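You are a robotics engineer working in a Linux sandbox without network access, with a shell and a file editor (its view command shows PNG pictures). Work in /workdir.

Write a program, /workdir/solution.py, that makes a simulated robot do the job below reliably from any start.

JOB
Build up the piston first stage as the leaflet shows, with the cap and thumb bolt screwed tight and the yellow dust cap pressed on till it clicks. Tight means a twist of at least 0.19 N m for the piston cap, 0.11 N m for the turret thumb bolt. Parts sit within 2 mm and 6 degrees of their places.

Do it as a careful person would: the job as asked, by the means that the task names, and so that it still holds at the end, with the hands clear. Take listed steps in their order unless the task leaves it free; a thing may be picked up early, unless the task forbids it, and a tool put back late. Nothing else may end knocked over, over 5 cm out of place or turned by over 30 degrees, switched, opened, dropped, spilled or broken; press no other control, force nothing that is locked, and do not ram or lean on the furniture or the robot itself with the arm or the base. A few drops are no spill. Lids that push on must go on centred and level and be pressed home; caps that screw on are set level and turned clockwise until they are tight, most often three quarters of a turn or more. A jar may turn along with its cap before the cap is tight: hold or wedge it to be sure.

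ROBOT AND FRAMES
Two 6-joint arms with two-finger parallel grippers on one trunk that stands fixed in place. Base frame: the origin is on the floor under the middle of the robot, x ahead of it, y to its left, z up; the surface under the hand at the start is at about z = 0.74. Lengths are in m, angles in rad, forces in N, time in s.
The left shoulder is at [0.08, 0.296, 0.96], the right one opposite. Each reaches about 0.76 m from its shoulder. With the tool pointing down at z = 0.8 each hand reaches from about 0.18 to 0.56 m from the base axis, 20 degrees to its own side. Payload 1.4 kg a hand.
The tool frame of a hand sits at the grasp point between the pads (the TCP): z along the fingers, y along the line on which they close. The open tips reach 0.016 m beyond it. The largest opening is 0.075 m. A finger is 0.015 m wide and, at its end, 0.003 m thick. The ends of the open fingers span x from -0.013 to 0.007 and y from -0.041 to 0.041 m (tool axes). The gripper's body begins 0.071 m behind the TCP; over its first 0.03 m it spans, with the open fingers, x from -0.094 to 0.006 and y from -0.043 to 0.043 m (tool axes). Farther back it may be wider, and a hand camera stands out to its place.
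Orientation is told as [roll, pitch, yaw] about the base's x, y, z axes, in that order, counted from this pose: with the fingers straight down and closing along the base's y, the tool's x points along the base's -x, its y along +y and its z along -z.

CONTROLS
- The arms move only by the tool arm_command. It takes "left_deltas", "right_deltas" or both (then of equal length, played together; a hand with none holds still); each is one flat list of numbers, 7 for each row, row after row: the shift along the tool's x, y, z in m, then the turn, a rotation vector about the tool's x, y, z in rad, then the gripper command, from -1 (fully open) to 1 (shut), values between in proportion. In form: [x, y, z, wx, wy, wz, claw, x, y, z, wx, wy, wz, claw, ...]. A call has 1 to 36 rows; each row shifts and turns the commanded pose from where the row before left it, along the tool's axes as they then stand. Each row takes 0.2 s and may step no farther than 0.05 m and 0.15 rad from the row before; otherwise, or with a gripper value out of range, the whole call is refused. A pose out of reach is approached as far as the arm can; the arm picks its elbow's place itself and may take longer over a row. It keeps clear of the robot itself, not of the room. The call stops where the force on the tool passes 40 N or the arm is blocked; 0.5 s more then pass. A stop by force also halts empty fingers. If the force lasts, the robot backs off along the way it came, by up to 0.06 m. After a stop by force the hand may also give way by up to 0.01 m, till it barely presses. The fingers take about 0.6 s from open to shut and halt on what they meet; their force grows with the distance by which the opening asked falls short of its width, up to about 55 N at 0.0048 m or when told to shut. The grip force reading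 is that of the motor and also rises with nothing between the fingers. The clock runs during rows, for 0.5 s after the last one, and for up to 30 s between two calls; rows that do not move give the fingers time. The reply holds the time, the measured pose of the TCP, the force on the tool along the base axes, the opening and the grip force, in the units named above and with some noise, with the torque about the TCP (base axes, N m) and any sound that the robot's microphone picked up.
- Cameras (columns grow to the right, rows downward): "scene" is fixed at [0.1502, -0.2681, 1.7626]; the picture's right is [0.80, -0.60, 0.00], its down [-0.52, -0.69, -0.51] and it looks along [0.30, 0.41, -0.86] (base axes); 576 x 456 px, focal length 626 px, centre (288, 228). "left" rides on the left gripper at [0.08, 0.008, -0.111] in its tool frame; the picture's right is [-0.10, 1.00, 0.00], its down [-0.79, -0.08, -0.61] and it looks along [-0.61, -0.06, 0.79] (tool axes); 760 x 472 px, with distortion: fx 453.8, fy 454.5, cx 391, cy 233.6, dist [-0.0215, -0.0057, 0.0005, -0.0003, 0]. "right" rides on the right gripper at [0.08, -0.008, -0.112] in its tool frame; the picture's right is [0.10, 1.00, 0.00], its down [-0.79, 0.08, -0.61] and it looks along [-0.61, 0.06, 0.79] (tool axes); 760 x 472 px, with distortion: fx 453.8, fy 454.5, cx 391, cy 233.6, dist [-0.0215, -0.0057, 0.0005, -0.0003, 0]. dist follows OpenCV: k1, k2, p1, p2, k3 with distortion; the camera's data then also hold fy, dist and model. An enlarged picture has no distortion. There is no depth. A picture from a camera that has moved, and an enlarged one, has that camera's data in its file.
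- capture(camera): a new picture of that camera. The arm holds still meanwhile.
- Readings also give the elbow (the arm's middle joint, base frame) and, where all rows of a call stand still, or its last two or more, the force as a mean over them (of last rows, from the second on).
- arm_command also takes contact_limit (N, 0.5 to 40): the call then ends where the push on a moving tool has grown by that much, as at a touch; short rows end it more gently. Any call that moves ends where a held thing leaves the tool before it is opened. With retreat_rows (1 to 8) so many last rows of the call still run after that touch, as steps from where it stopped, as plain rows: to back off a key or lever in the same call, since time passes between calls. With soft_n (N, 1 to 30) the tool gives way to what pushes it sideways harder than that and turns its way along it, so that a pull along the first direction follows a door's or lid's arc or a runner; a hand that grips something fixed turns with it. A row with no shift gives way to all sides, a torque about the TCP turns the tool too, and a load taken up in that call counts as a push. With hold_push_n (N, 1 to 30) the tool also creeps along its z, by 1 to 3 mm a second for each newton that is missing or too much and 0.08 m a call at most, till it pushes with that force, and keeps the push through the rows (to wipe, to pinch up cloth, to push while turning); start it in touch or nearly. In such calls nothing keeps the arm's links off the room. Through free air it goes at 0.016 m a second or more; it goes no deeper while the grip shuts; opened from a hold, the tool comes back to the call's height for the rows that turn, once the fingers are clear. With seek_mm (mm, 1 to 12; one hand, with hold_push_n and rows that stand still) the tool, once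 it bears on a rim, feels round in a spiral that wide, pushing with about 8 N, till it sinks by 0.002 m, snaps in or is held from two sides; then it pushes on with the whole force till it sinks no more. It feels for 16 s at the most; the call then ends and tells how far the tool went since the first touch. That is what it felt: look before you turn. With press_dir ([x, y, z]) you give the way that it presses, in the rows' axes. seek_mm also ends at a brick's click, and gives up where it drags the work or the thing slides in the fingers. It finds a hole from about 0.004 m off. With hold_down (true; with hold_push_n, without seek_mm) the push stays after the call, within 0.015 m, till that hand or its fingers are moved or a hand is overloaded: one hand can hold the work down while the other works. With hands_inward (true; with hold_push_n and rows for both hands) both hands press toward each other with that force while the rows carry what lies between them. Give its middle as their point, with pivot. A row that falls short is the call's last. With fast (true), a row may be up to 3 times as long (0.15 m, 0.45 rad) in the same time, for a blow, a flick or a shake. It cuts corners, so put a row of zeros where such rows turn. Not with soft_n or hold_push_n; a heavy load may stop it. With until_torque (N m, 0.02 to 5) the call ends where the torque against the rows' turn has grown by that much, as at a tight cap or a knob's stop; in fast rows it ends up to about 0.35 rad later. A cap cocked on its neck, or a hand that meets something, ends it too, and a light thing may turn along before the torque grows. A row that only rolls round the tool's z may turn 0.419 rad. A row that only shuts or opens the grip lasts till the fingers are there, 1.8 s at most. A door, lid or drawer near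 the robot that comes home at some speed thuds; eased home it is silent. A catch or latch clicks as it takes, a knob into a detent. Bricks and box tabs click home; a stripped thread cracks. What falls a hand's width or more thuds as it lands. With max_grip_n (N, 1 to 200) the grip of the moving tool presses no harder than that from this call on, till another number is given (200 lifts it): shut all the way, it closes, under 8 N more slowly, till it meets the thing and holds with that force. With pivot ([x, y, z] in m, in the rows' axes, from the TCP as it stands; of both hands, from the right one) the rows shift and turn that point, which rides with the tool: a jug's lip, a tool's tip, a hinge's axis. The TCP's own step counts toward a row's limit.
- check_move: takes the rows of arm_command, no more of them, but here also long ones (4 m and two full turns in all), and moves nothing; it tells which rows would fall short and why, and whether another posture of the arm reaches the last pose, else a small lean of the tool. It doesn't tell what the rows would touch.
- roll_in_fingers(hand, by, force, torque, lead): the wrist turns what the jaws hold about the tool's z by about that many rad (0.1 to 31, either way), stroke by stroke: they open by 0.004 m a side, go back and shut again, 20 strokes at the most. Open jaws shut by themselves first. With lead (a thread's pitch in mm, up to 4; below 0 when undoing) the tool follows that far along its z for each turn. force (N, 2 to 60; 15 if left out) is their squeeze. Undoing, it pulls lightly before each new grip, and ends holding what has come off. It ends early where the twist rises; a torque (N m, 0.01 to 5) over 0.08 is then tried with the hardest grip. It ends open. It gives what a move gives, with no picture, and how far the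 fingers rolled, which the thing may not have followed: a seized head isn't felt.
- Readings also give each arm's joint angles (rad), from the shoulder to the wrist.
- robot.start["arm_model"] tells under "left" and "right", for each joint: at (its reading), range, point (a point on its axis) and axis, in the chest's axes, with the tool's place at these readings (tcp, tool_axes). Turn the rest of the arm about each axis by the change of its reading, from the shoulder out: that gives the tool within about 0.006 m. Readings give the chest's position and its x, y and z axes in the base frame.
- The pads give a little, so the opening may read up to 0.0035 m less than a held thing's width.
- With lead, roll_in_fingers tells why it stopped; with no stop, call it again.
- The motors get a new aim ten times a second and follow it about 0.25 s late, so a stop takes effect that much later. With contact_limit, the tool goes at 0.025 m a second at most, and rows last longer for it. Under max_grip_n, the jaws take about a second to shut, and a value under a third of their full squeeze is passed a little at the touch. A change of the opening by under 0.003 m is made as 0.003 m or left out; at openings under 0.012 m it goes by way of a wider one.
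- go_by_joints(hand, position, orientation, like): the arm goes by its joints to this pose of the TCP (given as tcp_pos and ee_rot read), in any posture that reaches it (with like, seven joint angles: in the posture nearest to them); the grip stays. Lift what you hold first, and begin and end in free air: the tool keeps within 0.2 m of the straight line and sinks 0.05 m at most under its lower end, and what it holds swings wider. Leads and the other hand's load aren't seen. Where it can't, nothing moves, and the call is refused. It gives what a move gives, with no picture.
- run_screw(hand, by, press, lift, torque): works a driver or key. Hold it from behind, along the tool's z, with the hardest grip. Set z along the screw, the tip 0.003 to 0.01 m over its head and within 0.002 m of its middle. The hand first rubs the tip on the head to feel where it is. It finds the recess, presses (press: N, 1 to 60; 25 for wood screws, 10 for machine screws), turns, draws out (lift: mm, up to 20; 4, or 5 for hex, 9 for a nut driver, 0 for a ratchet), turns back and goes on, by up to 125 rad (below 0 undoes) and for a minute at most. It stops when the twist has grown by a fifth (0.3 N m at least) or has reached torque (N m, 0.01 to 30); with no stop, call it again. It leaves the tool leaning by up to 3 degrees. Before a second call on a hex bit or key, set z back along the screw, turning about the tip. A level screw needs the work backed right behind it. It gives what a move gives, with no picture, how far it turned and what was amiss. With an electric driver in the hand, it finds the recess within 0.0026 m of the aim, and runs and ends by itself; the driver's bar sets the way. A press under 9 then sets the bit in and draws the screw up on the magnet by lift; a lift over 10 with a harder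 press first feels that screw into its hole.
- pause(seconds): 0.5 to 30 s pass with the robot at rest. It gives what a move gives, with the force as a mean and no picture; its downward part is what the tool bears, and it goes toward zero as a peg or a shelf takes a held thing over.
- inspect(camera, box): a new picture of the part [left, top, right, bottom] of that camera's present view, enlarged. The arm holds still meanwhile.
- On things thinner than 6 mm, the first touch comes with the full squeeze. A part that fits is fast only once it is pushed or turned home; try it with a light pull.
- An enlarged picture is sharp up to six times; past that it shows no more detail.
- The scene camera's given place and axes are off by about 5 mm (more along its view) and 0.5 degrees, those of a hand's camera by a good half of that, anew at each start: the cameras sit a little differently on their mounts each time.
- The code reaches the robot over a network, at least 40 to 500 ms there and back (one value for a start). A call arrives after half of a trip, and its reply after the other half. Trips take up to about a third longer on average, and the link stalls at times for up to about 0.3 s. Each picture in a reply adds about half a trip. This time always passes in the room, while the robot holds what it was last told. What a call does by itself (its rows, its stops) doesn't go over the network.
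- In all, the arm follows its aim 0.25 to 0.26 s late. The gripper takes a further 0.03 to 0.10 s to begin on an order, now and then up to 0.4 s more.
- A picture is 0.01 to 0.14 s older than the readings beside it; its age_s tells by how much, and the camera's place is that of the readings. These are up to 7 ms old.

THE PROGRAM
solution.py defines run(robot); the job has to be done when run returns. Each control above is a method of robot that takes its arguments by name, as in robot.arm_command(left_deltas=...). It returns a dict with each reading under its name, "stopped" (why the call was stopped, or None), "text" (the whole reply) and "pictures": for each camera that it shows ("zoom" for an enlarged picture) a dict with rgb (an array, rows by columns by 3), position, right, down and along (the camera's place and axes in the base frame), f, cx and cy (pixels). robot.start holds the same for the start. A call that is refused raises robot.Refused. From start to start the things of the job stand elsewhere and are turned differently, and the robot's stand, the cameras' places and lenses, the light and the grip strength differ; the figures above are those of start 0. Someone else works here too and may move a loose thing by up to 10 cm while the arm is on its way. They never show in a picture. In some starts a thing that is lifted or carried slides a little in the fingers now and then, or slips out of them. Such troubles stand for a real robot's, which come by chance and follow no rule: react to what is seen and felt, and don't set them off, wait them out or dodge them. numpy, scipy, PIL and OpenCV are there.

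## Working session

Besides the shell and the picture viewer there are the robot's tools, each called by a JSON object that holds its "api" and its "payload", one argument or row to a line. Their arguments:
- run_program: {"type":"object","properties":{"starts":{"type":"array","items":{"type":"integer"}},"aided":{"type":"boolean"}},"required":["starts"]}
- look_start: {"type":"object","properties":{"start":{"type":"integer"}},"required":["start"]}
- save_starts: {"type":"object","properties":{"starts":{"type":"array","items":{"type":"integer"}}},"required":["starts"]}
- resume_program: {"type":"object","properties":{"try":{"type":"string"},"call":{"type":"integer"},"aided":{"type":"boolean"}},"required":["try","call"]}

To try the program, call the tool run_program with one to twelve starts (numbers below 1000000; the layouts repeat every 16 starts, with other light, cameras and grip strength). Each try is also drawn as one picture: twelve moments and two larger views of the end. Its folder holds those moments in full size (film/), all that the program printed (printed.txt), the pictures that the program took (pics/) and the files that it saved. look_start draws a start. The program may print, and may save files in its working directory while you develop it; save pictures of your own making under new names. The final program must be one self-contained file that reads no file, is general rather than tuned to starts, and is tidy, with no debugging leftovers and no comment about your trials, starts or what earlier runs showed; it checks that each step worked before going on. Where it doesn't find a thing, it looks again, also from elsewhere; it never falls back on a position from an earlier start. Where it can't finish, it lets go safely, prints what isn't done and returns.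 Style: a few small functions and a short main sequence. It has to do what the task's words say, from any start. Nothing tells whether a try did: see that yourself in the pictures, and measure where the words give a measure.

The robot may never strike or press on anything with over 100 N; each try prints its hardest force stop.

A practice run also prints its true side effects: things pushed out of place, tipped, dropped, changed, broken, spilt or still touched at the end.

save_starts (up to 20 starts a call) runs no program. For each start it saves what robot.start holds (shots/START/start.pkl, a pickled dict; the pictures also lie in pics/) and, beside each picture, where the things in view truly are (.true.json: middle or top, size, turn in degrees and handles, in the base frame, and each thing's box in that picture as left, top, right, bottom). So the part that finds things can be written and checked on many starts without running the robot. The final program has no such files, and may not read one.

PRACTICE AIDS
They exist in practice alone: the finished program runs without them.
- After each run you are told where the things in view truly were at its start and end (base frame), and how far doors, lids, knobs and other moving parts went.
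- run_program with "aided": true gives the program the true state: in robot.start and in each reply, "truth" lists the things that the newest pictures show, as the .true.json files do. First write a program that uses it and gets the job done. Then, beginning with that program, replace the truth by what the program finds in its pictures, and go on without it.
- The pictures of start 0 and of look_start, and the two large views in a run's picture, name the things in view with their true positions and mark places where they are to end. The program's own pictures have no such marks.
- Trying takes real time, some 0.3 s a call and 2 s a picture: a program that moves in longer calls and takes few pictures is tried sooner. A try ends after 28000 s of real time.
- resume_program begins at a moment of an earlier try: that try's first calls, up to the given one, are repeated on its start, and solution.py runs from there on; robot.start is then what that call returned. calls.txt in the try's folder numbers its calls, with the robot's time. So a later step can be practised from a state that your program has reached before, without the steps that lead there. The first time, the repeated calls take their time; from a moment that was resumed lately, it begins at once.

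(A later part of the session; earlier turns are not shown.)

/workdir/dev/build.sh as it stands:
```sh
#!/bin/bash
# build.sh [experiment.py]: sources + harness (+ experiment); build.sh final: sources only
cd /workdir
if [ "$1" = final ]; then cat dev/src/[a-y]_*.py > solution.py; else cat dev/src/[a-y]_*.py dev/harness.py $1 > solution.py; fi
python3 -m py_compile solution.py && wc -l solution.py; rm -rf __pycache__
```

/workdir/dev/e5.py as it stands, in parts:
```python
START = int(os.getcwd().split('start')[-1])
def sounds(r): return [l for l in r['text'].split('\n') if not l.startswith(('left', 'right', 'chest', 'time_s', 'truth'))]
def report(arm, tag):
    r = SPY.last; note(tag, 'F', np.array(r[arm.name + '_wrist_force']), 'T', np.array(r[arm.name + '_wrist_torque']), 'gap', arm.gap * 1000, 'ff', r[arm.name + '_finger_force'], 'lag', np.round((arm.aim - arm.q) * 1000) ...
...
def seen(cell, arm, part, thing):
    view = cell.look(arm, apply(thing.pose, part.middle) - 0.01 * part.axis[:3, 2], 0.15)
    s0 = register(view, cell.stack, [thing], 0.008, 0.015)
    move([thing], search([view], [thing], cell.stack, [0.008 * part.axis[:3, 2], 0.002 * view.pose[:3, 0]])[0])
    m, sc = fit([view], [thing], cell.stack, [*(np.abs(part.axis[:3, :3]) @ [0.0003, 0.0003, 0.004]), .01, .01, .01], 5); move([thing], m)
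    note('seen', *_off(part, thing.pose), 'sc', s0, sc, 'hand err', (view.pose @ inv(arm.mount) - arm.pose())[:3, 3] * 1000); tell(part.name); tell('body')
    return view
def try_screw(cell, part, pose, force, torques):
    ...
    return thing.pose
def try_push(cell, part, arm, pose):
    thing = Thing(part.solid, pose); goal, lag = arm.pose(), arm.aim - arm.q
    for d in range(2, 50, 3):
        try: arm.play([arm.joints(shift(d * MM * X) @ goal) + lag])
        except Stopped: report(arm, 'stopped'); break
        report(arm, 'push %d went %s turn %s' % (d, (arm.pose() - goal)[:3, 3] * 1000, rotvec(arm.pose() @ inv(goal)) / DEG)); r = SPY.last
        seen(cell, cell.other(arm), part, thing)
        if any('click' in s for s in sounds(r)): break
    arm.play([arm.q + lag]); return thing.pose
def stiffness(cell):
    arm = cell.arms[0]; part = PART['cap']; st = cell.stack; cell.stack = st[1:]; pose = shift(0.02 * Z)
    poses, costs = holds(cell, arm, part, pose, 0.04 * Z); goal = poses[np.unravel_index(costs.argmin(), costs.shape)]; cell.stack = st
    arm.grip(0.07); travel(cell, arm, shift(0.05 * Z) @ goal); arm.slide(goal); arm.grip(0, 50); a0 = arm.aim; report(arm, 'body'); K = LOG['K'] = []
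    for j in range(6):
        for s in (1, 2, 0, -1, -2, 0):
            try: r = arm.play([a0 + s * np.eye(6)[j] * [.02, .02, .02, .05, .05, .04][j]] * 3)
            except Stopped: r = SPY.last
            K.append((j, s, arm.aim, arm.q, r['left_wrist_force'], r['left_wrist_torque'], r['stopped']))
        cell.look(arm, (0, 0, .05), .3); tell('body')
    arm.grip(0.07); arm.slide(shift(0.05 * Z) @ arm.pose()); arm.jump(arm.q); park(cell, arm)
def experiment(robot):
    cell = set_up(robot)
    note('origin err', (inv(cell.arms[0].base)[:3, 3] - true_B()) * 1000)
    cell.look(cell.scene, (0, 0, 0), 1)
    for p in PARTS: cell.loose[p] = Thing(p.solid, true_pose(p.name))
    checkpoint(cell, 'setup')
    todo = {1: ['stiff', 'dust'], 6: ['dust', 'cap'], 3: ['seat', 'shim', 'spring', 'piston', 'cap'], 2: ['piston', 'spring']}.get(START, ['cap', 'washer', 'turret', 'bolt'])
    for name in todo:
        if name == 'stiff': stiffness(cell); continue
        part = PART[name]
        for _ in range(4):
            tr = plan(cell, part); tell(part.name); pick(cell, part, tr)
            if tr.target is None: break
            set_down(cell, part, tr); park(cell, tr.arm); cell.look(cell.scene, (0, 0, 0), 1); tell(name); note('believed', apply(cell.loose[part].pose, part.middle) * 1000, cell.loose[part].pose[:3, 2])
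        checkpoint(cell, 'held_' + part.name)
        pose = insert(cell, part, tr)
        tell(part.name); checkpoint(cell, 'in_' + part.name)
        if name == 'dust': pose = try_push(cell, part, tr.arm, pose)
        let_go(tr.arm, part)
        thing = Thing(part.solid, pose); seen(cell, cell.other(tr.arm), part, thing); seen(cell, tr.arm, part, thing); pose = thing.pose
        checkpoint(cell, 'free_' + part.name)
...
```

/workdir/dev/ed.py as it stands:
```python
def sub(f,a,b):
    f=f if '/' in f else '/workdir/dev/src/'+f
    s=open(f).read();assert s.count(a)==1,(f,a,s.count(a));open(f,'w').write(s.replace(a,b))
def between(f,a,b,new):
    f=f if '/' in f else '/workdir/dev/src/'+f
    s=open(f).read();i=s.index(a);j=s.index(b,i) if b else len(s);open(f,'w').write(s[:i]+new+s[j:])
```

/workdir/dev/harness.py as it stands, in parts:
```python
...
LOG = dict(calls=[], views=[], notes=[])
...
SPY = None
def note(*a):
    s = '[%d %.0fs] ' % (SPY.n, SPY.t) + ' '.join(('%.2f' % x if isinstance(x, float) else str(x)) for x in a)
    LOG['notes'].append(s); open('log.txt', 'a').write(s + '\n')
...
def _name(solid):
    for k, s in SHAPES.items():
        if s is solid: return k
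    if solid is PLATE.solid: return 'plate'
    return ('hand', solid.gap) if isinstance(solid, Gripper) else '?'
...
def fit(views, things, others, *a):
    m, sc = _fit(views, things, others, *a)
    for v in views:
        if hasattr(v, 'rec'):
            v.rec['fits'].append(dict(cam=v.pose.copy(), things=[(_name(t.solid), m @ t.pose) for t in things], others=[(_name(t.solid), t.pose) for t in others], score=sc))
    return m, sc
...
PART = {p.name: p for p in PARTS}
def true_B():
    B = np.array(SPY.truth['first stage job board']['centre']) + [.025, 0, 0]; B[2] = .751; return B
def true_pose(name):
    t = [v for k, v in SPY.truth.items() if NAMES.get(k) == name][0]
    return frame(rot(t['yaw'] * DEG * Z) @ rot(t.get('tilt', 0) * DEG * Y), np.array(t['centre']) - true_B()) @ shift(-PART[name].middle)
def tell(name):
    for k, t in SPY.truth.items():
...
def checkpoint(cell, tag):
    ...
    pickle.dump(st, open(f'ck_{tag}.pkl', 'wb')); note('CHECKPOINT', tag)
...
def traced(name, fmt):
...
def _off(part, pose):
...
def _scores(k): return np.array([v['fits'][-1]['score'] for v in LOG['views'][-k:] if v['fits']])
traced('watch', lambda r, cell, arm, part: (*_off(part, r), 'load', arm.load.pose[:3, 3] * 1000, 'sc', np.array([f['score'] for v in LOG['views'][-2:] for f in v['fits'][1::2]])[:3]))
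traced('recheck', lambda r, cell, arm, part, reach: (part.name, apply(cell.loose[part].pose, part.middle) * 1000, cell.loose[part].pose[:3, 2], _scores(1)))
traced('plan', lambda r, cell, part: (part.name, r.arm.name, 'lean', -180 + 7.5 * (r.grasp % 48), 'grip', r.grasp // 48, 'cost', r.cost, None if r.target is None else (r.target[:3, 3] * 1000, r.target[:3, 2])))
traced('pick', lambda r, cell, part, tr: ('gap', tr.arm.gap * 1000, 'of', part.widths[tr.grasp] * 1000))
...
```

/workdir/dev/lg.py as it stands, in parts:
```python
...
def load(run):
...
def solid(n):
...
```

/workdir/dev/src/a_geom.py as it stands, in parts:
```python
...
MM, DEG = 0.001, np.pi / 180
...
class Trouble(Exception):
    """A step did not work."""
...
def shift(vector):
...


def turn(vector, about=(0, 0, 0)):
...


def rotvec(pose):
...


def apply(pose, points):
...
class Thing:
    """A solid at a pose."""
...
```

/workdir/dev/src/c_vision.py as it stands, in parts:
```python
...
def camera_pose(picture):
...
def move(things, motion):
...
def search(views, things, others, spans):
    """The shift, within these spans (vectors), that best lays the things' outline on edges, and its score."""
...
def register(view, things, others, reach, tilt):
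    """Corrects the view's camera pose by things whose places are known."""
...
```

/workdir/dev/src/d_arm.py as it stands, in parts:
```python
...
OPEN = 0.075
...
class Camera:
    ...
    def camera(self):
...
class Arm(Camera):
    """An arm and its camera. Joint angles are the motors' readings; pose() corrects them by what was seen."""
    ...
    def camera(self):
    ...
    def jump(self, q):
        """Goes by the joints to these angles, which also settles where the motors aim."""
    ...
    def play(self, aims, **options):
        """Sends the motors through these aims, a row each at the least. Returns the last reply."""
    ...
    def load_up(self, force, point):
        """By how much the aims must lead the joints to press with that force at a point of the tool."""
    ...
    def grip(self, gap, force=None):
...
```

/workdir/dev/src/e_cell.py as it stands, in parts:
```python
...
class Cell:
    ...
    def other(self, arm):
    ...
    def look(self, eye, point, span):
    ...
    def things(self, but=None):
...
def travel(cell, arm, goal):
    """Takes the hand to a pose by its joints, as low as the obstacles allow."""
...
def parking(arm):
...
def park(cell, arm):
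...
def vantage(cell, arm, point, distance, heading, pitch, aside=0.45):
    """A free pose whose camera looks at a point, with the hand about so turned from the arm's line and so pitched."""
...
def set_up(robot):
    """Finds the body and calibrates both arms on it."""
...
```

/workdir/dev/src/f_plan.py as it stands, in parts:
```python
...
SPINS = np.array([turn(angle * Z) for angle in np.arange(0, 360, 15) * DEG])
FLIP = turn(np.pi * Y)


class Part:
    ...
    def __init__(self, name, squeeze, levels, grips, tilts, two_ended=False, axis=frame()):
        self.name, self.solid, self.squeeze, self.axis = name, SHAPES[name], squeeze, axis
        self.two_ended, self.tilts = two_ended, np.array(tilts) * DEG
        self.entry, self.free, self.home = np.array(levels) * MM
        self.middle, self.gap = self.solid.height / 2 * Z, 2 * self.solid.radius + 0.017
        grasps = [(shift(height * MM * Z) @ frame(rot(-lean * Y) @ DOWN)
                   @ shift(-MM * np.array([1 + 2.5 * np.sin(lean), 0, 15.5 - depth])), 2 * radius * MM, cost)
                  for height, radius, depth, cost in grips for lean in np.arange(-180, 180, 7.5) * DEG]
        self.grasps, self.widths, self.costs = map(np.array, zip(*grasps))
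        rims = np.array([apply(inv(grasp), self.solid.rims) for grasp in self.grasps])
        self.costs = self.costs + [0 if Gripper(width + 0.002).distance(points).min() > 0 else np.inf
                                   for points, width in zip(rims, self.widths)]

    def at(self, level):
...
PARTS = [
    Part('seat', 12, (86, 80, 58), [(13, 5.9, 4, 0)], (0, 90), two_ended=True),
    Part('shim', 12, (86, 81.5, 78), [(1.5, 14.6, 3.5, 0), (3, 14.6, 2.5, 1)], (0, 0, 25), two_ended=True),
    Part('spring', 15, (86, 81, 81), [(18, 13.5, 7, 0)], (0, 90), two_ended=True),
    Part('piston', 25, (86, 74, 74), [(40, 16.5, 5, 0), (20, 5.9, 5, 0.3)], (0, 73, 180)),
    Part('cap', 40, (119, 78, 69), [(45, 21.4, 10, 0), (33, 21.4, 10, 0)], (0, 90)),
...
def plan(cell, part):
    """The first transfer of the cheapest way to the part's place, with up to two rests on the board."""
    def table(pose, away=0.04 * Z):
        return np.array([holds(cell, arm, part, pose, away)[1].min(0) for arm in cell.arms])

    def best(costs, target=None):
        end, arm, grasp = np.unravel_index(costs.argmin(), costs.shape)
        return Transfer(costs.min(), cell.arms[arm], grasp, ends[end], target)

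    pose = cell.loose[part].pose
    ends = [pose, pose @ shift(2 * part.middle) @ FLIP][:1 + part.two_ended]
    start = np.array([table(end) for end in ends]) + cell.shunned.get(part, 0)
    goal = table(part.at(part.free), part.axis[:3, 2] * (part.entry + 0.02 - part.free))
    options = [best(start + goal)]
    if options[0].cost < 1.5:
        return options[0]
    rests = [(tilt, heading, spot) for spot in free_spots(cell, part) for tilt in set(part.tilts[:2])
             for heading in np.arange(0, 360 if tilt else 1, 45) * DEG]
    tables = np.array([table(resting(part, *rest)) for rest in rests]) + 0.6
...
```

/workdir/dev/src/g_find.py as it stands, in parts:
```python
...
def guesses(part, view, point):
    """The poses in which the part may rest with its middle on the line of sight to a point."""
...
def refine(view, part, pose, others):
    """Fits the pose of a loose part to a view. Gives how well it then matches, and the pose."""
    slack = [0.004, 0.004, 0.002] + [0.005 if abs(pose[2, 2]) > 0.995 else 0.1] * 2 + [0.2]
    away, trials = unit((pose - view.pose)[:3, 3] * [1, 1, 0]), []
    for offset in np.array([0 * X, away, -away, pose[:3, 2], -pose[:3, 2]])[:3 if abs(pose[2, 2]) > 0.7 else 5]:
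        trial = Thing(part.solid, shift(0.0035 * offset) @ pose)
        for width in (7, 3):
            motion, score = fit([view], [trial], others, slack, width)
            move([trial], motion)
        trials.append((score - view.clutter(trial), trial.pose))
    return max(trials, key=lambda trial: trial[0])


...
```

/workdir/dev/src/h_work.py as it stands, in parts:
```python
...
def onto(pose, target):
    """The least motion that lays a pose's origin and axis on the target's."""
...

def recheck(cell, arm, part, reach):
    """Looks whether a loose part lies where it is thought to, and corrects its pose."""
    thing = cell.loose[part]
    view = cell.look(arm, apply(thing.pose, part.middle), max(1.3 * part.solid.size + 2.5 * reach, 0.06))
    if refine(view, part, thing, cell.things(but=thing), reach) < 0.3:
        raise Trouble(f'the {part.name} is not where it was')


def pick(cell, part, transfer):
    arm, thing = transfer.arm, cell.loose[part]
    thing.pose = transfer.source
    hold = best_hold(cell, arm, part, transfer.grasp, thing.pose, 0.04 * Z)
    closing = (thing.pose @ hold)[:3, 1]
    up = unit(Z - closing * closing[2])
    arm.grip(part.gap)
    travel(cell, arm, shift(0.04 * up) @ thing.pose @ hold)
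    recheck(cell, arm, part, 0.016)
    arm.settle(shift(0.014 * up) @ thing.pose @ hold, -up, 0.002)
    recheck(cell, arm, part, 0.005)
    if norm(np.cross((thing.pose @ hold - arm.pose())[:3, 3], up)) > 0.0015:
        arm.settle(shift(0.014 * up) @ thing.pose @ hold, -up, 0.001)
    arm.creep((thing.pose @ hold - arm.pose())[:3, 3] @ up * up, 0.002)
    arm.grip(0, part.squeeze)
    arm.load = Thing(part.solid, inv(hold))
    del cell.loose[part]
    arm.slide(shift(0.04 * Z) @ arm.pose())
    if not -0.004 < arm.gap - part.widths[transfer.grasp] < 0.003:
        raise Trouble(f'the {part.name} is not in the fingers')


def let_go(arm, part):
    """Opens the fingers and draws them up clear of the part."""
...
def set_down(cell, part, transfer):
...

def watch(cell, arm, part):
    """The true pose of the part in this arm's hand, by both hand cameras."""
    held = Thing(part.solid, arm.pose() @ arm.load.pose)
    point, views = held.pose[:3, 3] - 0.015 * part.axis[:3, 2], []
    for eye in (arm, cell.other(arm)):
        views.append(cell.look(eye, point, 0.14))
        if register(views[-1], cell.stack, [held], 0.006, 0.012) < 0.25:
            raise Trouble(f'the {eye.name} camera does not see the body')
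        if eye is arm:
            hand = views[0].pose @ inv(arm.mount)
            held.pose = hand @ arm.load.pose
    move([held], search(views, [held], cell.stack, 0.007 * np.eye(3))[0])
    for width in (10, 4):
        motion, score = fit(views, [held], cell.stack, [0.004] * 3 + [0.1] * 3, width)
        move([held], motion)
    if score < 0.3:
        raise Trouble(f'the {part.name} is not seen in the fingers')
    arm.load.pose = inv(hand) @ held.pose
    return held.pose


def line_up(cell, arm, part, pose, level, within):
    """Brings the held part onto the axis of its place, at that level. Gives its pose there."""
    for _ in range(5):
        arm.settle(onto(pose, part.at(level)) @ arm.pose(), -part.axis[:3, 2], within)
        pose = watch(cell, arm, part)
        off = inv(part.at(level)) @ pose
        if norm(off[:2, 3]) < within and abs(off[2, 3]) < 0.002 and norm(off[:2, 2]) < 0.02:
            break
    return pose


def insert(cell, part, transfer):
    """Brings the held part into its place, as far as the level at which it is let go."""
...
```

View /workdir/m.png

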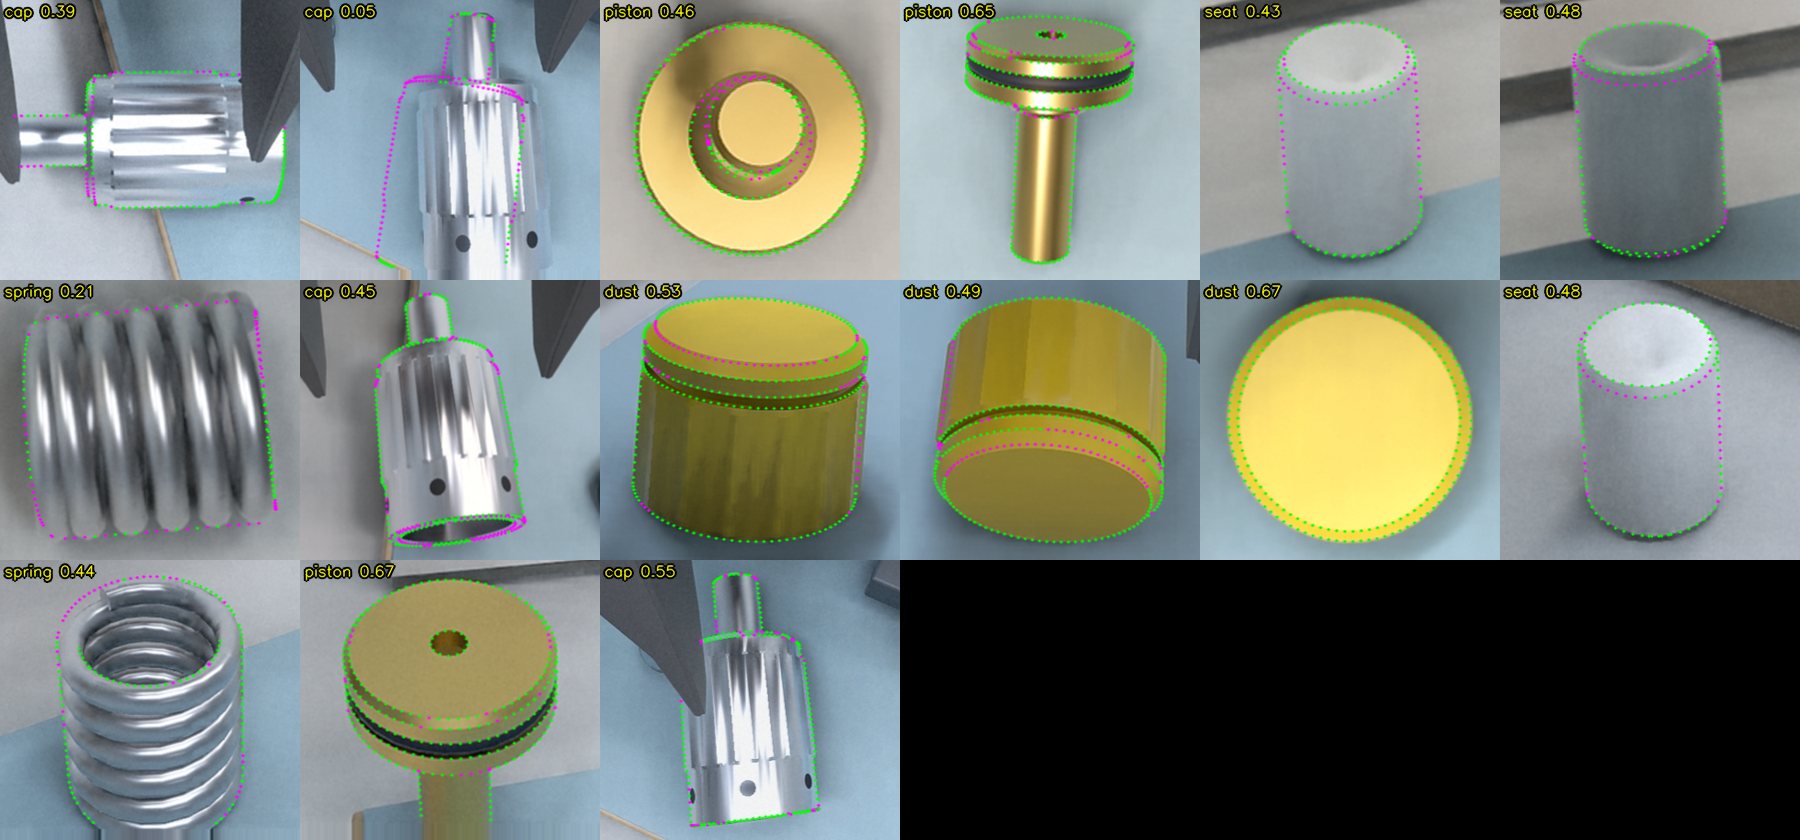

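```bash
cd /workdir/dev && python3 - <<'E'
from ed import *
sub('g_find.py',"[0.004, 0.004, 0.002] + [0.005 if abs(pose[2, 2]) > 0.995 else 0.1] * 2 + [0.2]","[0.004, 0.004, 0.0005] + [0.003 if abs(pose[2, 2]) > 0.995 else 0.02] * 2 + [0.2]")
between('h_work.py','def recheck','def pick','''def recheck(cell, arm, part, reach):
    """Looks whether a loose part lies about as it is thought to, and corrects its pose."""
    thing = cell.loose[part]
    middle, axis = apply(thing.pose, part.middle), thing.pose[:3, 2]
    view = cell.look(arm, middle, max(1.3 * part.solid.size + 2.5 * reach, 0.06))
    poses = [thing.pose] + (guesses(part, view, middle) if reach > 0.01 else [])
    score, pose = recognise(view, part, poses, cell.things(but=thing), reach)
    if score < 0.15:
        del cell.loose[part]
        raise Trouble(f'the {part.name} is not where it was')
    if part.two_ended and pose[:3, 2] @ axis < 0:
        pose = pose @ part.flip
    move([thing], onto(thing.pose, pose))
    if pose[:3, 2] @ axis < np.cos(15 * DEG):
        raise Trouble(f'the {part.name} lies at another angle')


''')
sub('f_plan.py',"FLIP = turn(np.pi * Y)\n","")
sub('f_plan.py',"pose @ shift(2 * part.middle) @ FLIP]","pose @ part.flip]")
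sub('f_plan.py',"        grasps = [(shift","        self.flip = turn(np.pi * Y, self.middle)\n        grasps = [(shift")
between('h_work.py','def watch','def line_up','''def two_views(cell, arm, held):
    """Two views of the stack from different sides, the first from the hand that holds a thing if it sees the stack."""
    point, observer, views = held.pose[:3, 3] - 0.015 * held.pose[:3, 2], cell.other(arm), []
    for attempt in range(4):
        if attempt > 1:
            travel(cell, observer, vantage(cell, observer, point, 0.3, -np.copysign(0.8, observer.q[5]), 0.3))
        view = cell.look(observer if attempt else arm, point, 0.14)
        if register(view, cell.stack, [held], 0.006, 0.012) > 0.3:
            views.append(view)
            if not attempt:
                held.pose = view.pose @ inv(arm.camera()) @ held.pose
        if len(views) == 2:
            return views
    raise Trouble('the cameras do not see the body')


def watch(cell, arm, part, reach=0.007):
    """The true pose of the part in this arm's hand."""
    held = Thing(part.solid, arm.pose() @ arm.load.pose)
    views = two_views(cell, arm, held)
    hand = held.pose @ inv(arm.load.pose)
    move([held], search(views, [held], cell.stack, part.axis[:3, [2, 0, 1]].T * [[0.007], [reach], [reach]])[0])
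    for width in (10, 4):
        motion, score = fit(views, [held], cell.stack, [0.004] * 3 + [0.1] * 3, width)
        move([held], motion)
    if score < 0.25:
        raise Trouble(f'the {part.name} is not seen in the fingers')
    arm.load.pose = inv(hand) @ held.pose
    return held.pose


''')
sub('h_work.py',"""            pose = watch(cell, arm, part)
            if (pose - part.at(level))""","""            pose = watch(cell, arm, part, 0.002)
            if (pose - part.at(level))""")
sub('./harness.py',"traced('watch', lambda r, cell, arm, part: (*_off(part, r), 'load', arm.load.pose[:3, 3] * 1000, 'sc', np.array([f['score'] for v in LOG['views'][-2:] for f in v['fits'][1::2]])[:3]))",
"traced('watch', lambda r, cell, arm, part, *a: (*_off(part, r), 'load', arm.load.pose[:3, 3] * 1000, 'sc', np.array([v['fits'][1]['score'] for v in LOG['views'][-2:]] + [LOG['views'][-1]['fits'][-1]['score']]), ''.join(v['eye'][0] for v in LOG['views'][-2:])))\ntraced('recognise', lambda r, view, part, *a: (part.name, r[0], apply(r[1], part.middle) * 1000, r[1][:3, 2]))")
sub('./harness.py',"traced('recheck', lambda r, cell, arm, part, reach: (part.name, apply(cell.loose[part].pose, part.middle) * 1000, cell.loose[part].pose[:3, 2], _scores(1)))\n","""_recognise = recognise
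def recognise(view, part, poses, others, reach):
    r = _recognise(view, part, poses, others, reach)
    if hasattr(view, 'rec'): view.rec['fits'] = [f for f in view.rec['fits'] if f.get('final') or f['things'][0][0] not in PART] + [dict(cam=view.pose.copy(), things=[(part.name, r[1])], others=[(_name(t.solid), t.pose) for t in others], score=r[0], final=True)]
    return r
""")
between('./e5.py','def try_push',None,'''def try_push(cell, part, arm, pose):
    thing = Thing(part.solid, pose); goal, aim = arm.pose(), arm.aim; lead = arm.load_up(X, apply(arm.load.pose, part.middle)); note('lead', lead * 1000)
    arm.grip(0, 30)
    for F in (4, 8, 12, 16, 20, 25, 30, 35):
        try: arm.play(np.linspace(arm.aim, aim + F * lead, 4)[1:])
        except Stopped: report(arm, 'stopped'); break
        report(arm, 'push %d went %s turn %s' % (F, (arm.pose() - goal)[:3, 3] * 1000, rotvec(arm.pose() @ inv(goal)) / DEG)); r = SPY.last
        seen(cell, cell.other(arm), part, thing)
        if any('click' in s for s in sounds(r)): break
    arm.play(np.linspace(arm.aim, arm.q, 6)[1:]); report(arm, 'eased'); return thing.pose
def tiles(robot):
    for name, side in (('left', 1), ('right', -1)):
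        a = Arm(robot, name, side); a.jump(parking(a))
    robot.capture(camera='scene'); lens = robot.start['pictures']['scene']; cam = inv(camera_pose(lens)); B = true_B()
    P = apply(cam, B + np.mgrid[-.23:.141:.01, -.33:.411:.01, 0:1].reshape(3, -1).T); uv = [lens['cx'], lens['cy']] + lens['f'] * P[:, :2] / P[:, 2:]
    for i, j in sorted(set(map(tuple, (uv // [96, 76]).astype(int)))):
        if 0 <= i < 6 and 0 <= j < 6: robot.inspect(camera='scene', box=[int(96 * i), int(76 * j), int(96 * i + 96), int(76 * j + 76)])
    robot.inspect(camera='scene', box=[144, 114, 432, 342])
def experiment(robot):
    tiles(robot)
    todo = {1: ['dust'], 6: ['dust', 'cap'], 3: ['spring'], 2: ['piston'], 14: ['dust'], 4: ['cap', 'washer', 'turret', 'bolt'], 5: ['cap', 'washer', 'turret', 'bolt'], 0: ['cap', 'washer', 'turret', 'bolt'], 8: ['cap', 'washer', 'turret', 'bolt']}.get(START % 16, [])
    if not todo: return
    cell = set_up(robot)
    note('origin err', (inv(cell.arms[0].base)[:3, 3] - true_B()) * 1000)
    cell.look(cell.scene, (0, 0, 0), 1)
    for p in PARTS: cell.loose[p] = Thing(p.solid, true_pose(p.name))
    checkpoint(cell, 'setup')
    for name in todo:
        part = PART[name]
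        for _ in range(6):
            tell(part.name)
            if part not in cell.loose:
                for a in cell.arms: park(cell, a)
                cell.look(cell.scene, (0, 0, 0), 1); cell.loose[part] = Thing(part.solid, true_pose(name))
            tr = plan(cell, part)
            try: pick(cell, part, tr)
            except Trouble as e: note('trouble', e); tr.arm.grip(OPEN); tr.arm.load = None; continue
            if tr.target is None: break
            set_down(cell, part, tr); park(cell, tr.arm); cell.look(cell.scene, (0, 0, 0), 1); note('believed', apply(cell.loose[part].pose, part.middle) * 1000, cell.loose[part].pose[:3, 2])
        checkpoint(cell, 'held_' + part.name)
        pose = insert(cell, part, tr)
        tell(part.name); checkpoint(cell, 'in_' + part.name)
        if name == 'dust': pose = try_push(cell, part, tr.arm, pose)
        let_go(tr.arm, part)
        thing = Thing(part.solid, pose); seen(cell, cell.other(tr.arm), part, thing); seen(cell, tr.arm, part, thing); pose = thing.pose
        checkpoint(cell, 'free_' + part.name)
        if name in ('cap', 'bolt'):
            force, torques = {5: (30, [.08, .12, .2, .3, .3]), 4: (9, [0, 0, 0]), 6: (55, [.3, .5, .8, 1.2, 2, 0])}.get(START % 16, (20, [.2, .25, .25]))
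            if name == 'bolt': torques = [.6 * t for t in torques]
            if name == 'bolt' and START % 16 == 8: force, torques = 55, [.15, .3, .5, .8, 0]
            pose = try_screw(cell, part, pose, force, torques)
        cell.stack.append(Thing(part.solid, part.at((inv(part.axis) @ pose)[2, 3] if name in ('cap', 'washer', 'turret', 'bolt') else part.home)))
        if name == 'cap':
            for p in PARTS[5:8]:
                d = pose[2, 3] - part.home; p.entry += d; p.free += d; p.home += d
        for a in cell.arms: park(cell, a); a.jump(parking(a))
        checkpoint(cell, part.name)
''')
E
python3 t8.py | cut -c1-90 | grep 'spring\|piston'; ./build.sh dev/e5.py
```

```text
015_start2 30 piston 30 0.42 [-77.83 369.59  11.75] [-0. -0. -1.] 1.5s clutter 0.15
015_start2 51 piston 30 0.65 [-124.65 -183.81   12.17] [ 0.69 -0.66  0.3 ] 1.8s clutter 0.
015_start3 116 spring 10 0.14 [-195.84   71.72    2.61] [1.   0.09 0.01] 0.8s clutter 0.08
012_start7 105 spring 10 0.41 [ 89.58 149.24  13.57] [0. 0. 1.] 0.9s clutter 0.03
012_start7 240 piston 35 0.65 [ 97.43 260.77  20.4 ] [ 0. -0.  1.] 1.8s clutter 0.11
1221 solution.py
```

```bash
cd /workdir/dev && sed -i 's/if score < 0.15:/if score < 0.1:/' src/h_work.py && ./build.sh dev/e5.py
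```

```text
1221 solution.py
```

{"api": "run_program", "payload": {
  "starts": [16,17,18,19,20,21,22,24,25,26,28,30],
  "aided": true
}}

```text
start 16: the program ran to its end; ended at 290 s after 175 calls; force stops 0; side effects: fs washer is still touched; picture: runs/016_start16/film.png
truly, at the start (base frame, m): valve seat middle [0.357, 0.113, 0.748], turned 148.0 degrees; spring shim middle [0.435, 0.26, 0.761], turned -90.0 degrees; main spring middle [0.624, 0.32, 0.765], turned 59.0 degrees; piston middle [0.446, 0.173, 0.773], turned 70.0 degrees; swivel washer middle [0.43, -0.055, 0.761], turned -90.0 degrees; port turret middle [0.39, 0.049, 0.762], turned -77.0 degrees; piston cap middle [0.45, 0.341, 0.772], turned 9.0 degrees; turret thumb bolt middle [0.633, 0.242, 0.763], turned -47.0 degrees; inlet dust cap middle [0.61, -0.133, 0.761], turned 71.0 degrees; first stage body middle [0.53, 0.07, 0.794], turned -90.0 degrees; first stage job board middle [0.505, 0.07, 0.755], turned -90.0 degrees; red hose middle [0.652, -0.473, 0.744]; blue hose middle [0.652, -0.355, 0.744]
truly, at the end (base frame, m): valve seat middle [0.357, 0.113, 0.748], turned 148.0 degrees; spring shim middle [0.435, 0.26, 0.761], turned -90.0 degrees; main spring middle [0.624, 0.32, 0.765], turned 59.0 degrees; piston middle [0.446, 0.173, 0.773], turned 70.0 degrees; swivel washer middle [0.535, 0.064, 0.938], turned -75.0 degrees; port turret middle [0.39, 0.049, 0.762], turned -77.0 degrees; piston cap middle [0.511, 0.084, 0.862], turned -180.0 degrees; turret thumb bolt middle [0.633, 0.242, 0.763], turned -47.0 degrees; inlet dust cap middle [0.61, -0.133, 0.761], turned 71.0 degrees; first stage body middle [0.53, 0.07, 0.794], turned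 -90.0 degrees; first stage job board middle [0.505, 0.07, 0.755], turned -90.0 degrees; first stage leaflet middle [0.766, 0.019, 0.873], turned -92.0 degrees; blue hose middle [0.652, -0.355, 0.744]; blue hose plug middle [0.757, -0.323, 0.747], turned -90.0 degrees
EXC   File "solution.py", line 966, in two_views
    raise Trouble('the cameras do not see the body')
<run_path>.Trouble: the cameras do not see the body

start 17: the program ran to its end; ended at 220 s after 142 calls; force stops 0; side effects: fs cap on the floor; picture: runs/016_start17/film.png
truly, at the start (base frame, m): valve seat middle [0.373, 0.092, 0.759], turned -151.0 degrees; spring shim middle [0.285, 0.11, 0.761], turned -90.0 degrees; main spring middle [0.305, 0.046, 0.765], turned -167.0 degrees; piston middle [0.223, -0.199, 0.773], turned -169.0 degrees; swivel washer middle [0.28, -0.205, 0.761], turned -90.0 degrees; port turret middle [0.471, -0.305, 0.762], turned 177.0 degrees; piston cap middle [0.217, 0.06, 0.772], turned 124.0 degrees; turret thumb bolt middle [0.45, -0.353, 0.763], turned 100.0 degrees; inlet dust cap middle [0.255, -0.095, 0.761], turned -47.0 degrees; first stage body middle [0.38, -0.08, 0.794], turned -90.0 degrees; first stage job board middle [0.355, -0.08, 0.755], turned -90.0 degrees; first stage leaflet middle [0.632, -0.097, 0.873], turned -94.0 degrees
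truly, at the end (base frame, m): valve seat middle [0.373, 0.092, 0.759], turned -151.0 degrees; spring shim middle [0.285, 0.11, 0.761], turned -90.0 degrees; main spring middle [0.305, 0.046, 0.765], turned -167.0 degrees; piston middle [0.223, -0.199, 0.773], turned -169.0 degrees; swivel washer middle [0.28, -0.205, 0.761], turned -90.0 degrees; port turret middle [0.471, -0.305, 0.762], turned 177.0 degrees; piston cap middle [0.272, 0.414, 0.021], turned -92.0 degrees; turret thumb bolt middle [0.45, -0.353, 0.763], turned 100.0 degrees; inlet dust cap middle [0.33, -0.08, 0.801], turned 90.0 degrees; blue hose middle [0.503, -0.505, 0.744]; red hose middle [0.502, -0.623, 0.744]; first stage body middle [0.38, -0.08, 0.794], turned -90.0 degrees; first stage job board middle [0.355, -0.08, 0.755], turned -90.0 degrees; blue hose plug middle [0.608, -0.473, 0.747], turned -90.0 degrees

start 18: the program ran to its end; ended at 146 s after 85 calls; force stops 0; side effects: none; picture: runs/016_start18/film.png
truly, at the start (base frame, m): valve seat middle [0.539, 0.128, 0.759], turned 127.0 degrees; spring shim middle [0.335, 0.16, 0.761], turned -90.0 degrees; main spring middle [0.31, -0.056, 0.765], turned -171.0 degrees; piston middle [0.356, 0.339, 0.762], turned 124.0 degrees; swivel washer middle [0.33, -0.155, 0.761], turned -90.0 degrees; port turret middle [0.368, -0.274, 0.762], turned 174.0 degrees; piston cap middle [0.4, 0.198, 0.772], turned 25.0 degrees; turret thumb bolt middle [0.426, -0.211, 0.763], turned -106.0 degrees; inlet dust cap middle [0.482, -0.15, 0.761], turned -59.0 degrees; first stage body middle [0.43, -0.03, 0.794], turned -90.0 degrees; first stage job board middle [0.405, -0.03, 0.755], turned -90.0 degrees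; first stage leaflet middle [0.673, 0.021, 0.873], turned -89.0 degrees
truly, at the end (base frame, m): 
EXC in best_hold
    raise Trouble(f'the {arm.name} hand has no room with the {part.name}')
<run_path>.Trouble: the left hand has no room with the piston

start 19: the program ran to its end; ended at 150 s after 110 calls; force stops 0; side effects: none; picture: runs/016_start19/film.png
truly, at the start (base frame, m): valve seat middle [0.642, 0.141, 0.759], turned -149.0 degrees; spring shim middle [0.435, 0.21, 0.761], turned -90.0 degrees; main spring middle [0.336, 0.091, 0.753], turned -84.0 degrees; piston middle [0.417, 0.089, 0.773], turned -6.0 degrees; swivel washer middle [0.43, -0.105, 0.761], turned -90.0 degrees; port turret middle [0.417, -0.24, 0.762], turned -36.0 degrees; piston cap middle [0.622, 0.048, 0.772], turned 178.0 degrees; turret thumb bolt middle [0.505, 0.208, 0.763], turned 110.0 degrees; inlet dust cap middle [0.418, -0.059, 0.761], turned -82.0 degrees; first stage body middle [0.53, 0.02, 0.794], turned -90.0 degrees; first stage job board middle [0.505, 0.02, 0.755], turned -90.0 degrees
truly, at the end (base frame, m): valve seat middle [0.642, 0.141, 0.759], turned -149.0 degrees; spring shim middle [0.435, 0.21, 0.761], turned -90.0 degrees; main spring middle [0.529, 0.02, 0.843], turned 165.0 degrees; piston middle [0.396, -0.001, 0.773], turned 23.0 degrees; swivel washer middle [0.43, -0.105, 0.761], turned -90.0 degrees; port turret middle [0.417, -0.24, 0.762], turned -36.0 degrees; piston cap middle [0.622, 0.044, 0.772], turned -98.0 degrees; turret thumb bolt middle [0.505, 0.208, 0.763], turned 110.0 degrees; inlet dust cap middle [0.418, -0.059, 0.761], turned -82.0 degrees

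start 20: the program ran to its end; ended at 83 s after 58 calls; force stops 0; side effects: fs cap is still touched; picture: runs/016_start20/film.png
truly, at the start (base frame, m): valve seat middle [0.312, 0.2, 0.759], turned -54.0 degrees; spring shim middle [0.335, 0.16, 0.761], turned -90.0 degrees; main spring middle [0.36, 0.116, 0.765], turned -84.0 degrees; piston middle [0.498, 0.211, 0.773], turned -179.0 degrees; swivel washer middle [0.33, -0.155, 0.761], turned -90.0 degrees; port turret middle [0.255, -0.063, 0.758], turned -105.0 degrees; piston cap middle [0.296, 0.02, 0.772], turned 78.0 degrees; turret thumb bolt middle [0.534, 0.157, 0.763], turned -74.0 degrees; inlet dust cap middle [0.269, -0.238, 0.761], turned -158.0 degrees; first stage body middle [0.43, -0.03, 0.794], turned -90.0 degrees; first stage job board middle [0.405, -0.03, 0.755], turned -90.0 degrees; first stage leaflet middle [0.692, -0.107, 0.873], turned -96.0 degrees
truly, at the end (base frame, m): valve seat middle [0.312, 0.2, 0.759], turned -54.0 degrees; spring shim middle [0.335, 0.16, 0.761], turned -90.0 degrees; main spring middle [0.36, 0.116, 0.765], turned -84.0 degrees; piston middle [0.498, 0.211, 0.773], turned -179.0 degrees; swivel washer middle [0.33, -0.155, 0.761], turned -90.0 degrees; port turret middle [0.255, -0.063, 0.758], turned -105.0 degrees; piston cap middle [0.429, -0.035, 0.922], turned -151.0 degrees; turret thumb bolt middle [0.534, 0.157, 0.763], turned -74.0 degrees; inlet dust cap middle [0.269, -0.238, 0.761], turned -158.0 degrees; first stage body middle [0.43, -0.03, 0.794], turned -90.0 degrees; first stage job board middle [0.405, -0.03, 0.755], turned -90.0 degrees; first stage leaflet middle [0.692, -0.107, 0.873], turned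 -96.0 degrees; blue hose middle [0.552, -0.455, 0.744]; red hose middle [0.552, -0.573, 0.744]
EXC 
  File "solution.py", line 660, in travel
    raise Trouble(f'no free way for the {arm.name} arm')
<run_path>.Trouble: no free way for the right arm

start 21: the program ran to its end; ended at 272 s after 163 calls; force stops 0; side effects: none; picture: runs/016_start21/film.png
truly, at the start (base frame, m): valve seat middle [0.406, 0.307, 0.759], turned -8.0 degrees; spring shim middle [0.335, 0.26, 0.761], turned -90.0 degrees; main spring middle [0.344, 0.159, 0.765], turned 100.0 degrees; piston middle [0.268, 0.326, 0.773], turned 89.0 degrees; swivel washer middle [0.33, -0.055, 0.761], turned -90.0 degrees; port turret middle [0.305, 0.026, 0.762], turned 32.0 degrees; piston cap middle [0.265, 0.165, 0.772], turned 79.0 degrees; turret thumb bolt middle [0.294, -0.194, 0.763], turned 54.0 degrees; inlet dust cap middle [0.485, -0.118, 0.761], turned -43.0 degrees; first stage body middle [0.43, 0.07, 0.794], turned -90.0 degrees; first stage job board middle [0.405, 0.07, 0.755], turned -90.0 degrees; first stage leaflet middle [0.688, 0.145, 0.873], turned -91.0 degrees
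truly, at the end (base frame, m): valve seat middle [0.406, 0.307, 0.759], turned -8.0 degrees; spring shim middle [0.335, 0.26, 0.761], turned -90.0 degrees; main spring middle [0.344, 0.159, 0.765], turned 100.0 degrees; piston middle [0.268, 0.326, 0.773], turned 89.0 degrees; swivel washer middle [0.33, -0.055, 0.761], turned -90.0 degrees; port turret middle [0.305, 0.026, 0.762], turned 32.0 degrees; piston cap middle [0.43, 0.07, 0.864], turned 154.0 degrees; turret thumb bolt middle [0.294, -0.194, 0.763], turned 54.0 degrees; inlet dust cap middle [0.485, -0.118, 0.761], turned -43.0 degrees; first stage body middle [0.43, 0.07, 0.794], turned -90.0 degrees; first stage job board middle [0.405, 0.07, 0.755], turned -90.0 degrees; first stage leaflet middle [0.688, 0.145, 0.873], turned -91.0 degrees; blue hose middle [0.552, -0.355, 0.744]; red hose middle [0.552, -0.473, 0.744]; green hose middle [0.552, -0.591, 0.744]
EXC    raise Stopped(f'the {self.name} arm was stopped: {reply["stopped"] or "out of reach"}')
<run_path>.Stopped: the left arm was stopped: out of reach

start 22: the program ran to its end; ended at 226 s after 154 calls; force stops 0; side effects: fs cap is still touched; picture: runs/016_start22/film.png
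truly, at the start (base frame, m): valve seat middle [0.588, 0.026, 0.759], turned -100.0 degrees; spring shim middle [0.385, 0.16, 0.761], turned -90.0 degrees; main spring middle [0.285, 0.194, 0.753], turned -89.0 degrees; piston middle [0.417, 0.217, 0.773], turned -104.0 degrees; swivel washer middle [0.38, -0.155, 0.761], turned -90.0 degrees; port turret middle [0.563, -0.154, 0.762], turned -86.0 degrees; piston cap middle [0.579, 0.167, 0.772], turned -2.0 degrees; turret thumb bolt middle [0.327, -0.258, 0.763], turned 104.0 degrees; inlet dust cap middle [0.351, -0.056, 0.761], turned 34.0 degrees; first stage body middle [0.48, -0.03, 0.794], turned -90.0 degrees; first stage job board middle [0.455, -0.03, 0.755], turned -90.0 degrees
truly, at the end (base frame, m): valve seat middle [0.588, 0.026, 0.759], turned -100.0 degrees; spring shim middle [0.385, 0.16, 0.761], turned -90.0 degrees; main spring middle [0.285, 0.194, 0.753], turned -89.0 degrees; piston middle [0.417, 0.217, 0.773], turned -104.0 degrees; swivel washer middle [0.38, -0.155, 0.761], turned -90.0 degrees; port turret middle [0.563, -0.154, 0.762], turned -86.0 degrees; piston cap middle [0.469, -0.036, 0.91], turned -73.0 degrees; turret thumb bolt middle [0.327, -0.258, 0.763], turned 104.0 degrees; inlet dust cap middle [0.445, -0.028, 0.801], turned -93.0 degrees; first stage body middle [0.495, -0.03, 0.794], turned -93.0 degrees; first stage job board middle [0.455, -0.03, 0.755], turned -90.0 degrees; first stage leaflet middle [0.71, -0.03, 0.873], turned -90.0 degrees
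EXC   File "solution.py", line 966, in two_views
    raise Trouble('the cameras do not see the body')
<run_path>.Trouble: the cameras do not see the body

start 24: the program ran to its end; ended at 236 s after 138 calls; force stops 0; side effects: fs washer is still touched; picture: runs/016_start24/film.png
truly, at the start (base frame, m): valve seat middle [0.386, 0.109, 0.759], turned -123.0 degrees; spring shim middle [0.335, 0.11, 0.761], turned -90.0 degrees; main spring middle [0.524, 0.077, 0.765], turned -179.0 degrees; piston middle [0.513, 0.136, 0.773], turned 155.0 degrees; swivel washer middle [0.33, -0.205, 0.761], turned -90.0 degrees; port turret middle [0.291, -0.025, 0.762], turned 155.0 degrees; piston cap middle [0.341, 0.244, 0.761], turned 86.0 degrees; turret thumb bolt middle [0.28, -0.327, 0.763], turned -71.0 degrees; inlet dust cap middle [0.36, 0.023, 0.761], turned -22.0 degrees; first stage body middle [0.43, -0.08, 0.794], turned -90.0 degrees; first stage job board middle [0.405, -0.08, 0.755], turned -90.0 degrees; first stage leaflet middle [0.681, -0.07, 0.873], turned -88.0 degrees
truly, at the end (base frame, m): valve seat middle [0.386, 0.109, 0.759], turned -123.0 degrees; spring shim middle [0.335, 0.11, 0.761], turned -90.0 degrees; main spring middle [0.524, 0.077, 0.765], turned -179.0 degrees; piston middle [0.513, 0.136, 0.773], turned 155.0 degrees; swivel washer middle [0.432, -0.077, 0.936], turned -150.0 degrees; port turret middle [0.291, -0.025, 0.762], turned 155.0 degrees; piston cap middle [0.43, -0.107, 0.861], turned 153.0 degrees; turret thumb bolt middle [0.28, -0.327, 0.763], turned -71.0 degrees; inlet dust cap middle [0.36, 0.023, 0.761], turned -22.0 degrees; first stage body middle [0.43, -0.08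, 0.794], turned -90.0 degrees; first stage job board middle [0.405, -0.08, 0.755], turned -90.0 degrees; first stage leaflet middle [0.681, -0.07, 0.873], turned -88.0 degrees
EXC   File "solution.py", line 966, in two_views
    raise Trouble('the cameras do not see the body')
<run_path>.Trouble: the cameras do not see the body

start 25: the program ran to its end; ended at 10 s after 16 calls; force stops 0; side effects: none; picture: runs/016_start25/film.png
truly, at the start (base frame, m): valve seat middle [0.391, 0.099, 0.759], turned -59.0 degrees; spring shim middle [0.435, 0.26, 0.761], turned -90.0 degrees; main spring middle [0.529, 0.238, 0.765], turned -168.0 degrees; piston middle [0.414, 0.359, 0.762], turned -110.0 degrees; swivel washer middle [0.43, -0.055, 0.761], turned -90.0 degrees; port turret middle [0.623, -0.199, 0.762], turned -136.0 degrees; piston cap middle [0.542, 0.302, 0.772], turned -130.0 degrees; turret thumb bolt middle [0.486, -0.088, 0.763], turned -99.0 degrees; inlet dust cap middle [0.599, -0.083, 0.761], turned -104.0 degrees; first stage body middle [0.53, 0.07, 0.794], turned -90.0 degrees; first stage job board middle [0.505, 0.07, 0.755], turned -90.0 degrees
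truly, at the end (base frame, m): valve seat middle [0.391, 0.099, 0.759], turned -59.0 degrees; spring shim middle [0.435, 0.26, 0.761], turned -90.0 degrees; main spring middle [0.529, 0.238, 0.765], turned -168.0 degrees; piston middle [0.414, 0.359, 0.762], turned -110.0 degrees; swivel washer middle [0.43, -0.055, 0.761], turned -90.0 degrees; port turret middle [0.623, -0.199, 0.762], turned -136.0 degrees; piston cap middle [0.542, 0.302, 0.772], turned -130.0 degrees; turret thumb bolt middle [0.486, -0.088, 0.763], turned -99.0 degrees; inlet dust cap middle [0.599, -0.083, 0.761], turned -104.0 degrees

start 26: the program ran to its end; ended at 9 s after 16 calls; force stops 0; side effects: none; picture: runs/016_start26/film.png
truly, at the start (base frame, m): spring shim middle [0.285, 0.11, 0.761], turned -90.0 degrees; main spring middle [0.317, 0.036, 0.765], turned -71.0 degrees; piston middle [0.269, -0.059, 0.773], turned 23.0 degrees; swivel washer middle [0.28, -0.205, 0.761], turned -90.0 degrees; port turret middle [0.245, -0.292, 0.762], turned -17.0 degrees; piston cap middle [0.277, 0.196, 0.772], turned -40.0 degrees; turret thumb bolt middle [0.413, -0.203, 0.763], turned -77.0 degrees; inlet dust cap middle [0.413, -0.266, 0.761], turned -102.0 degrees; first stage body middle [0.38, -0.08, 0.794], turned -90.0 degrees; first stage job board middle [0.355, -0.08, 0.755], turned -90.0 degrees; first stage leaflet middle [0.628, -0.136, 0.873], turned -95.0 degrees; blue hose middle [0.502, -0.505, 0.744]; blue hose plug middle [0.607, -0.473, 0.747], turned -90.0 degrees
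truly, at the end (base frame, m): valve seat middle [0.207, -0.051, 0.748], turned -143.0 degrees; spring shim middle [0.285, 0.11, 0.761], turned -90.0 degrees; main spring middle [0.317, 0.036, 0.765], turned -71.0 degrees; piston middle [0.269, -0.059, 0.773], turned 23.0 degrees; swivel washer middle [0.28, -0.205, 0.761], turned -90.0 degrees; port turret middle [0.245, -0.292, 0.762], turned -17.0 degrees; piston cap middle [0.277, 0.196, 0.772], turned -40.0 degrees; turret thumb bolt middle [0.413, -0.203, 0.763], turned -77.0 degrees; inlet dust cap middle [0.413, -0.266, 0.761], turned -102.0 degrees; blue hose middle [0.502, -0.505, 0.744]; first stage body middle [0.38, -0.08, 0.794], turned -90.0 degrees; red hose middle [0.502, -0.623, 0.744]; first stage job board middle [0.355, -0.08, 0.755], turned -90.0 degrees; blue hose plug middle [0.607, -0.473, 0.747], turned -90.0 degrees

start 28: the program ran to its end; ended at 5 s after 20 calls; force stops 0; side effects: none; picture: runs/016_start28/film.png
truly, at the start (base frame, m): valve seat middle [0.324, -0.301, 0.759], turned -111.0 degrees; spring shim middle [0.285, 0.11, 0.761], turned -90.0 degrees; main spring middle [0.264, 0.002, 0.765], turned 62.0 degrees; piston middle [0.469, 0.172, 0.773], turned 75.0 degrees; swivel washer middle [0.28, -0.205, 0.761], turned -90.0 degrees; port turret middle [0.266, -0.37, 0.758], turned 93.0 degrees; piston cap middle [0.426, 0.104, 0.772], turned 44.0 degrees; turret thumb bolt middle [0.477, -0.295, 0.763], turned -90.0 degrees; inlet dust cap middle [0.243, -0.11, 0.761], turned 133.0 degrees; first stage body middle [0.38, -0.08, 0.794], turned -90.0 degrees; first stage job board middle [0.355, -0.08, 0.755], turned -90.0 degrees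; first stage leaflet middle [0.639, -0.134, 0.873], turned -87.0 degrees; blue hose middle [0.502, -0.505, 0.744]
truly, at the end (base frame, m): valve seat middle [0.324, -0.301, 0.759], turned -111.0 degrees; spring shim middle [0.285, 0.11, 0.761], turned -90.0 degrees; main spring middle [0.264, 0.002, 0.765], turned 62.0 degrees; piston middle [0.469, 0.172, 0.773], turned 75.0 degrees; swivel washer middle [0.28, -0.205, 0.761], turned -90.0 degrees; port turret middle [0.266, -0.37, 0.758], turned 93.0 degrees; piston cap middle [0.426, 0.104, 0.772], turned 44.0 degrees; turret thumb bolt middle [0.477, -0.295, 0.763], turned -90.0 degrees; inlet dust cap middle [0.243, -0.11, 0.761], turned 133.0 degrees; blue hose middle [0.502, -0.505, 0.744]; first stage body middle [0.38, -0.08, 0.794], turned -90.0 degrees; red hose middle [0.502, -0.623, 0.744]; first stage job board middle [0.355, -0.08, 0.755], turned -90.0 degrees; blue hose plug middle [0.607, -0.473, 0.747], turned -90.0 degrees

start 30: the program ran to its end; ended at 60 s after 46 calls; force stops 0; side effects: none; picture: runs/016_start30/film.png
truly, at the start (base frame, m): valve seat middle [0.232, 0.023, 0.759], turned -43.0 degrees; spring shim middle [0.285, 0.11, 0.761], turned -90.0 degrees; main spring middle [0.341, 0.05, 0.765], turned -142.0 degrees; piston middle [0.444, -0.275, 0.773], turned 17.0 degrees; swivel washer middle [0.28, -0.205, 0.761], turned -90.0 degrees; port turret middle [0.24, -0.049, 0.762], turned 162.0 degrees; piston cap middle [0.458, 0.034, 0.772], turned -143.0 degrees; turret thumb bolt middle [0.474, 0.101, 0.763], turned 157.0 degrees; inlet dust cap middle [0.203, -0.195, 0.756], turned -79.0 degrees; first stage body middle [0.38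, -0.08, 0.794], turned -90.0 degrees; first stage job board middle [0.355, -0.08, 0.755], turned -90.0 degrees; first stage leaflet middle [0.629, -0.077, 0.873], turned -88.0 degrees
truly, at the end (base frame, m): valve seat middle [0.232, 0.023, 0.759], turned -43.0 degrees; spring shim middle [0.285, 0.11, 0.761], turned -90.0 degrees; main spring middle [0.341, 0.05, 0.765], turned -142.0 degrees; piston middle [0.444, -0.275, 0.773], turned 17.0 degrees; swivel washer middle [0.28, -0.205, 0.761], turned -90.0 degrees; port turret middle [0.24, -0.049, 0.762], turned 162.0 degrees; piston cap middle [0.458, 0.034, 0.772], turned -143.0 degrees; turret thumb bolt middle [0.474, 0.101, 0.763], turned 157.0 degrees; inlet dust cap middle [0.203, -0.195, 0.756], turned -79.0 degrees; blue hose middle [0.503, -0.505, 0.744]; red hose middle [0.502, -0.623, 0.744]; first stage body middle [0.38, -0.08, 0.794], turned -90.0 degrees; first stage job board middle [0.355, -0.08, 0.755], turned -90.0 degrees
EXC ile "solution.py", line 842, in plan
    raise Trouble(f'no way to take hold of the {part.name}')
<run_path>.Trouble: no way to take hold of the dust
```

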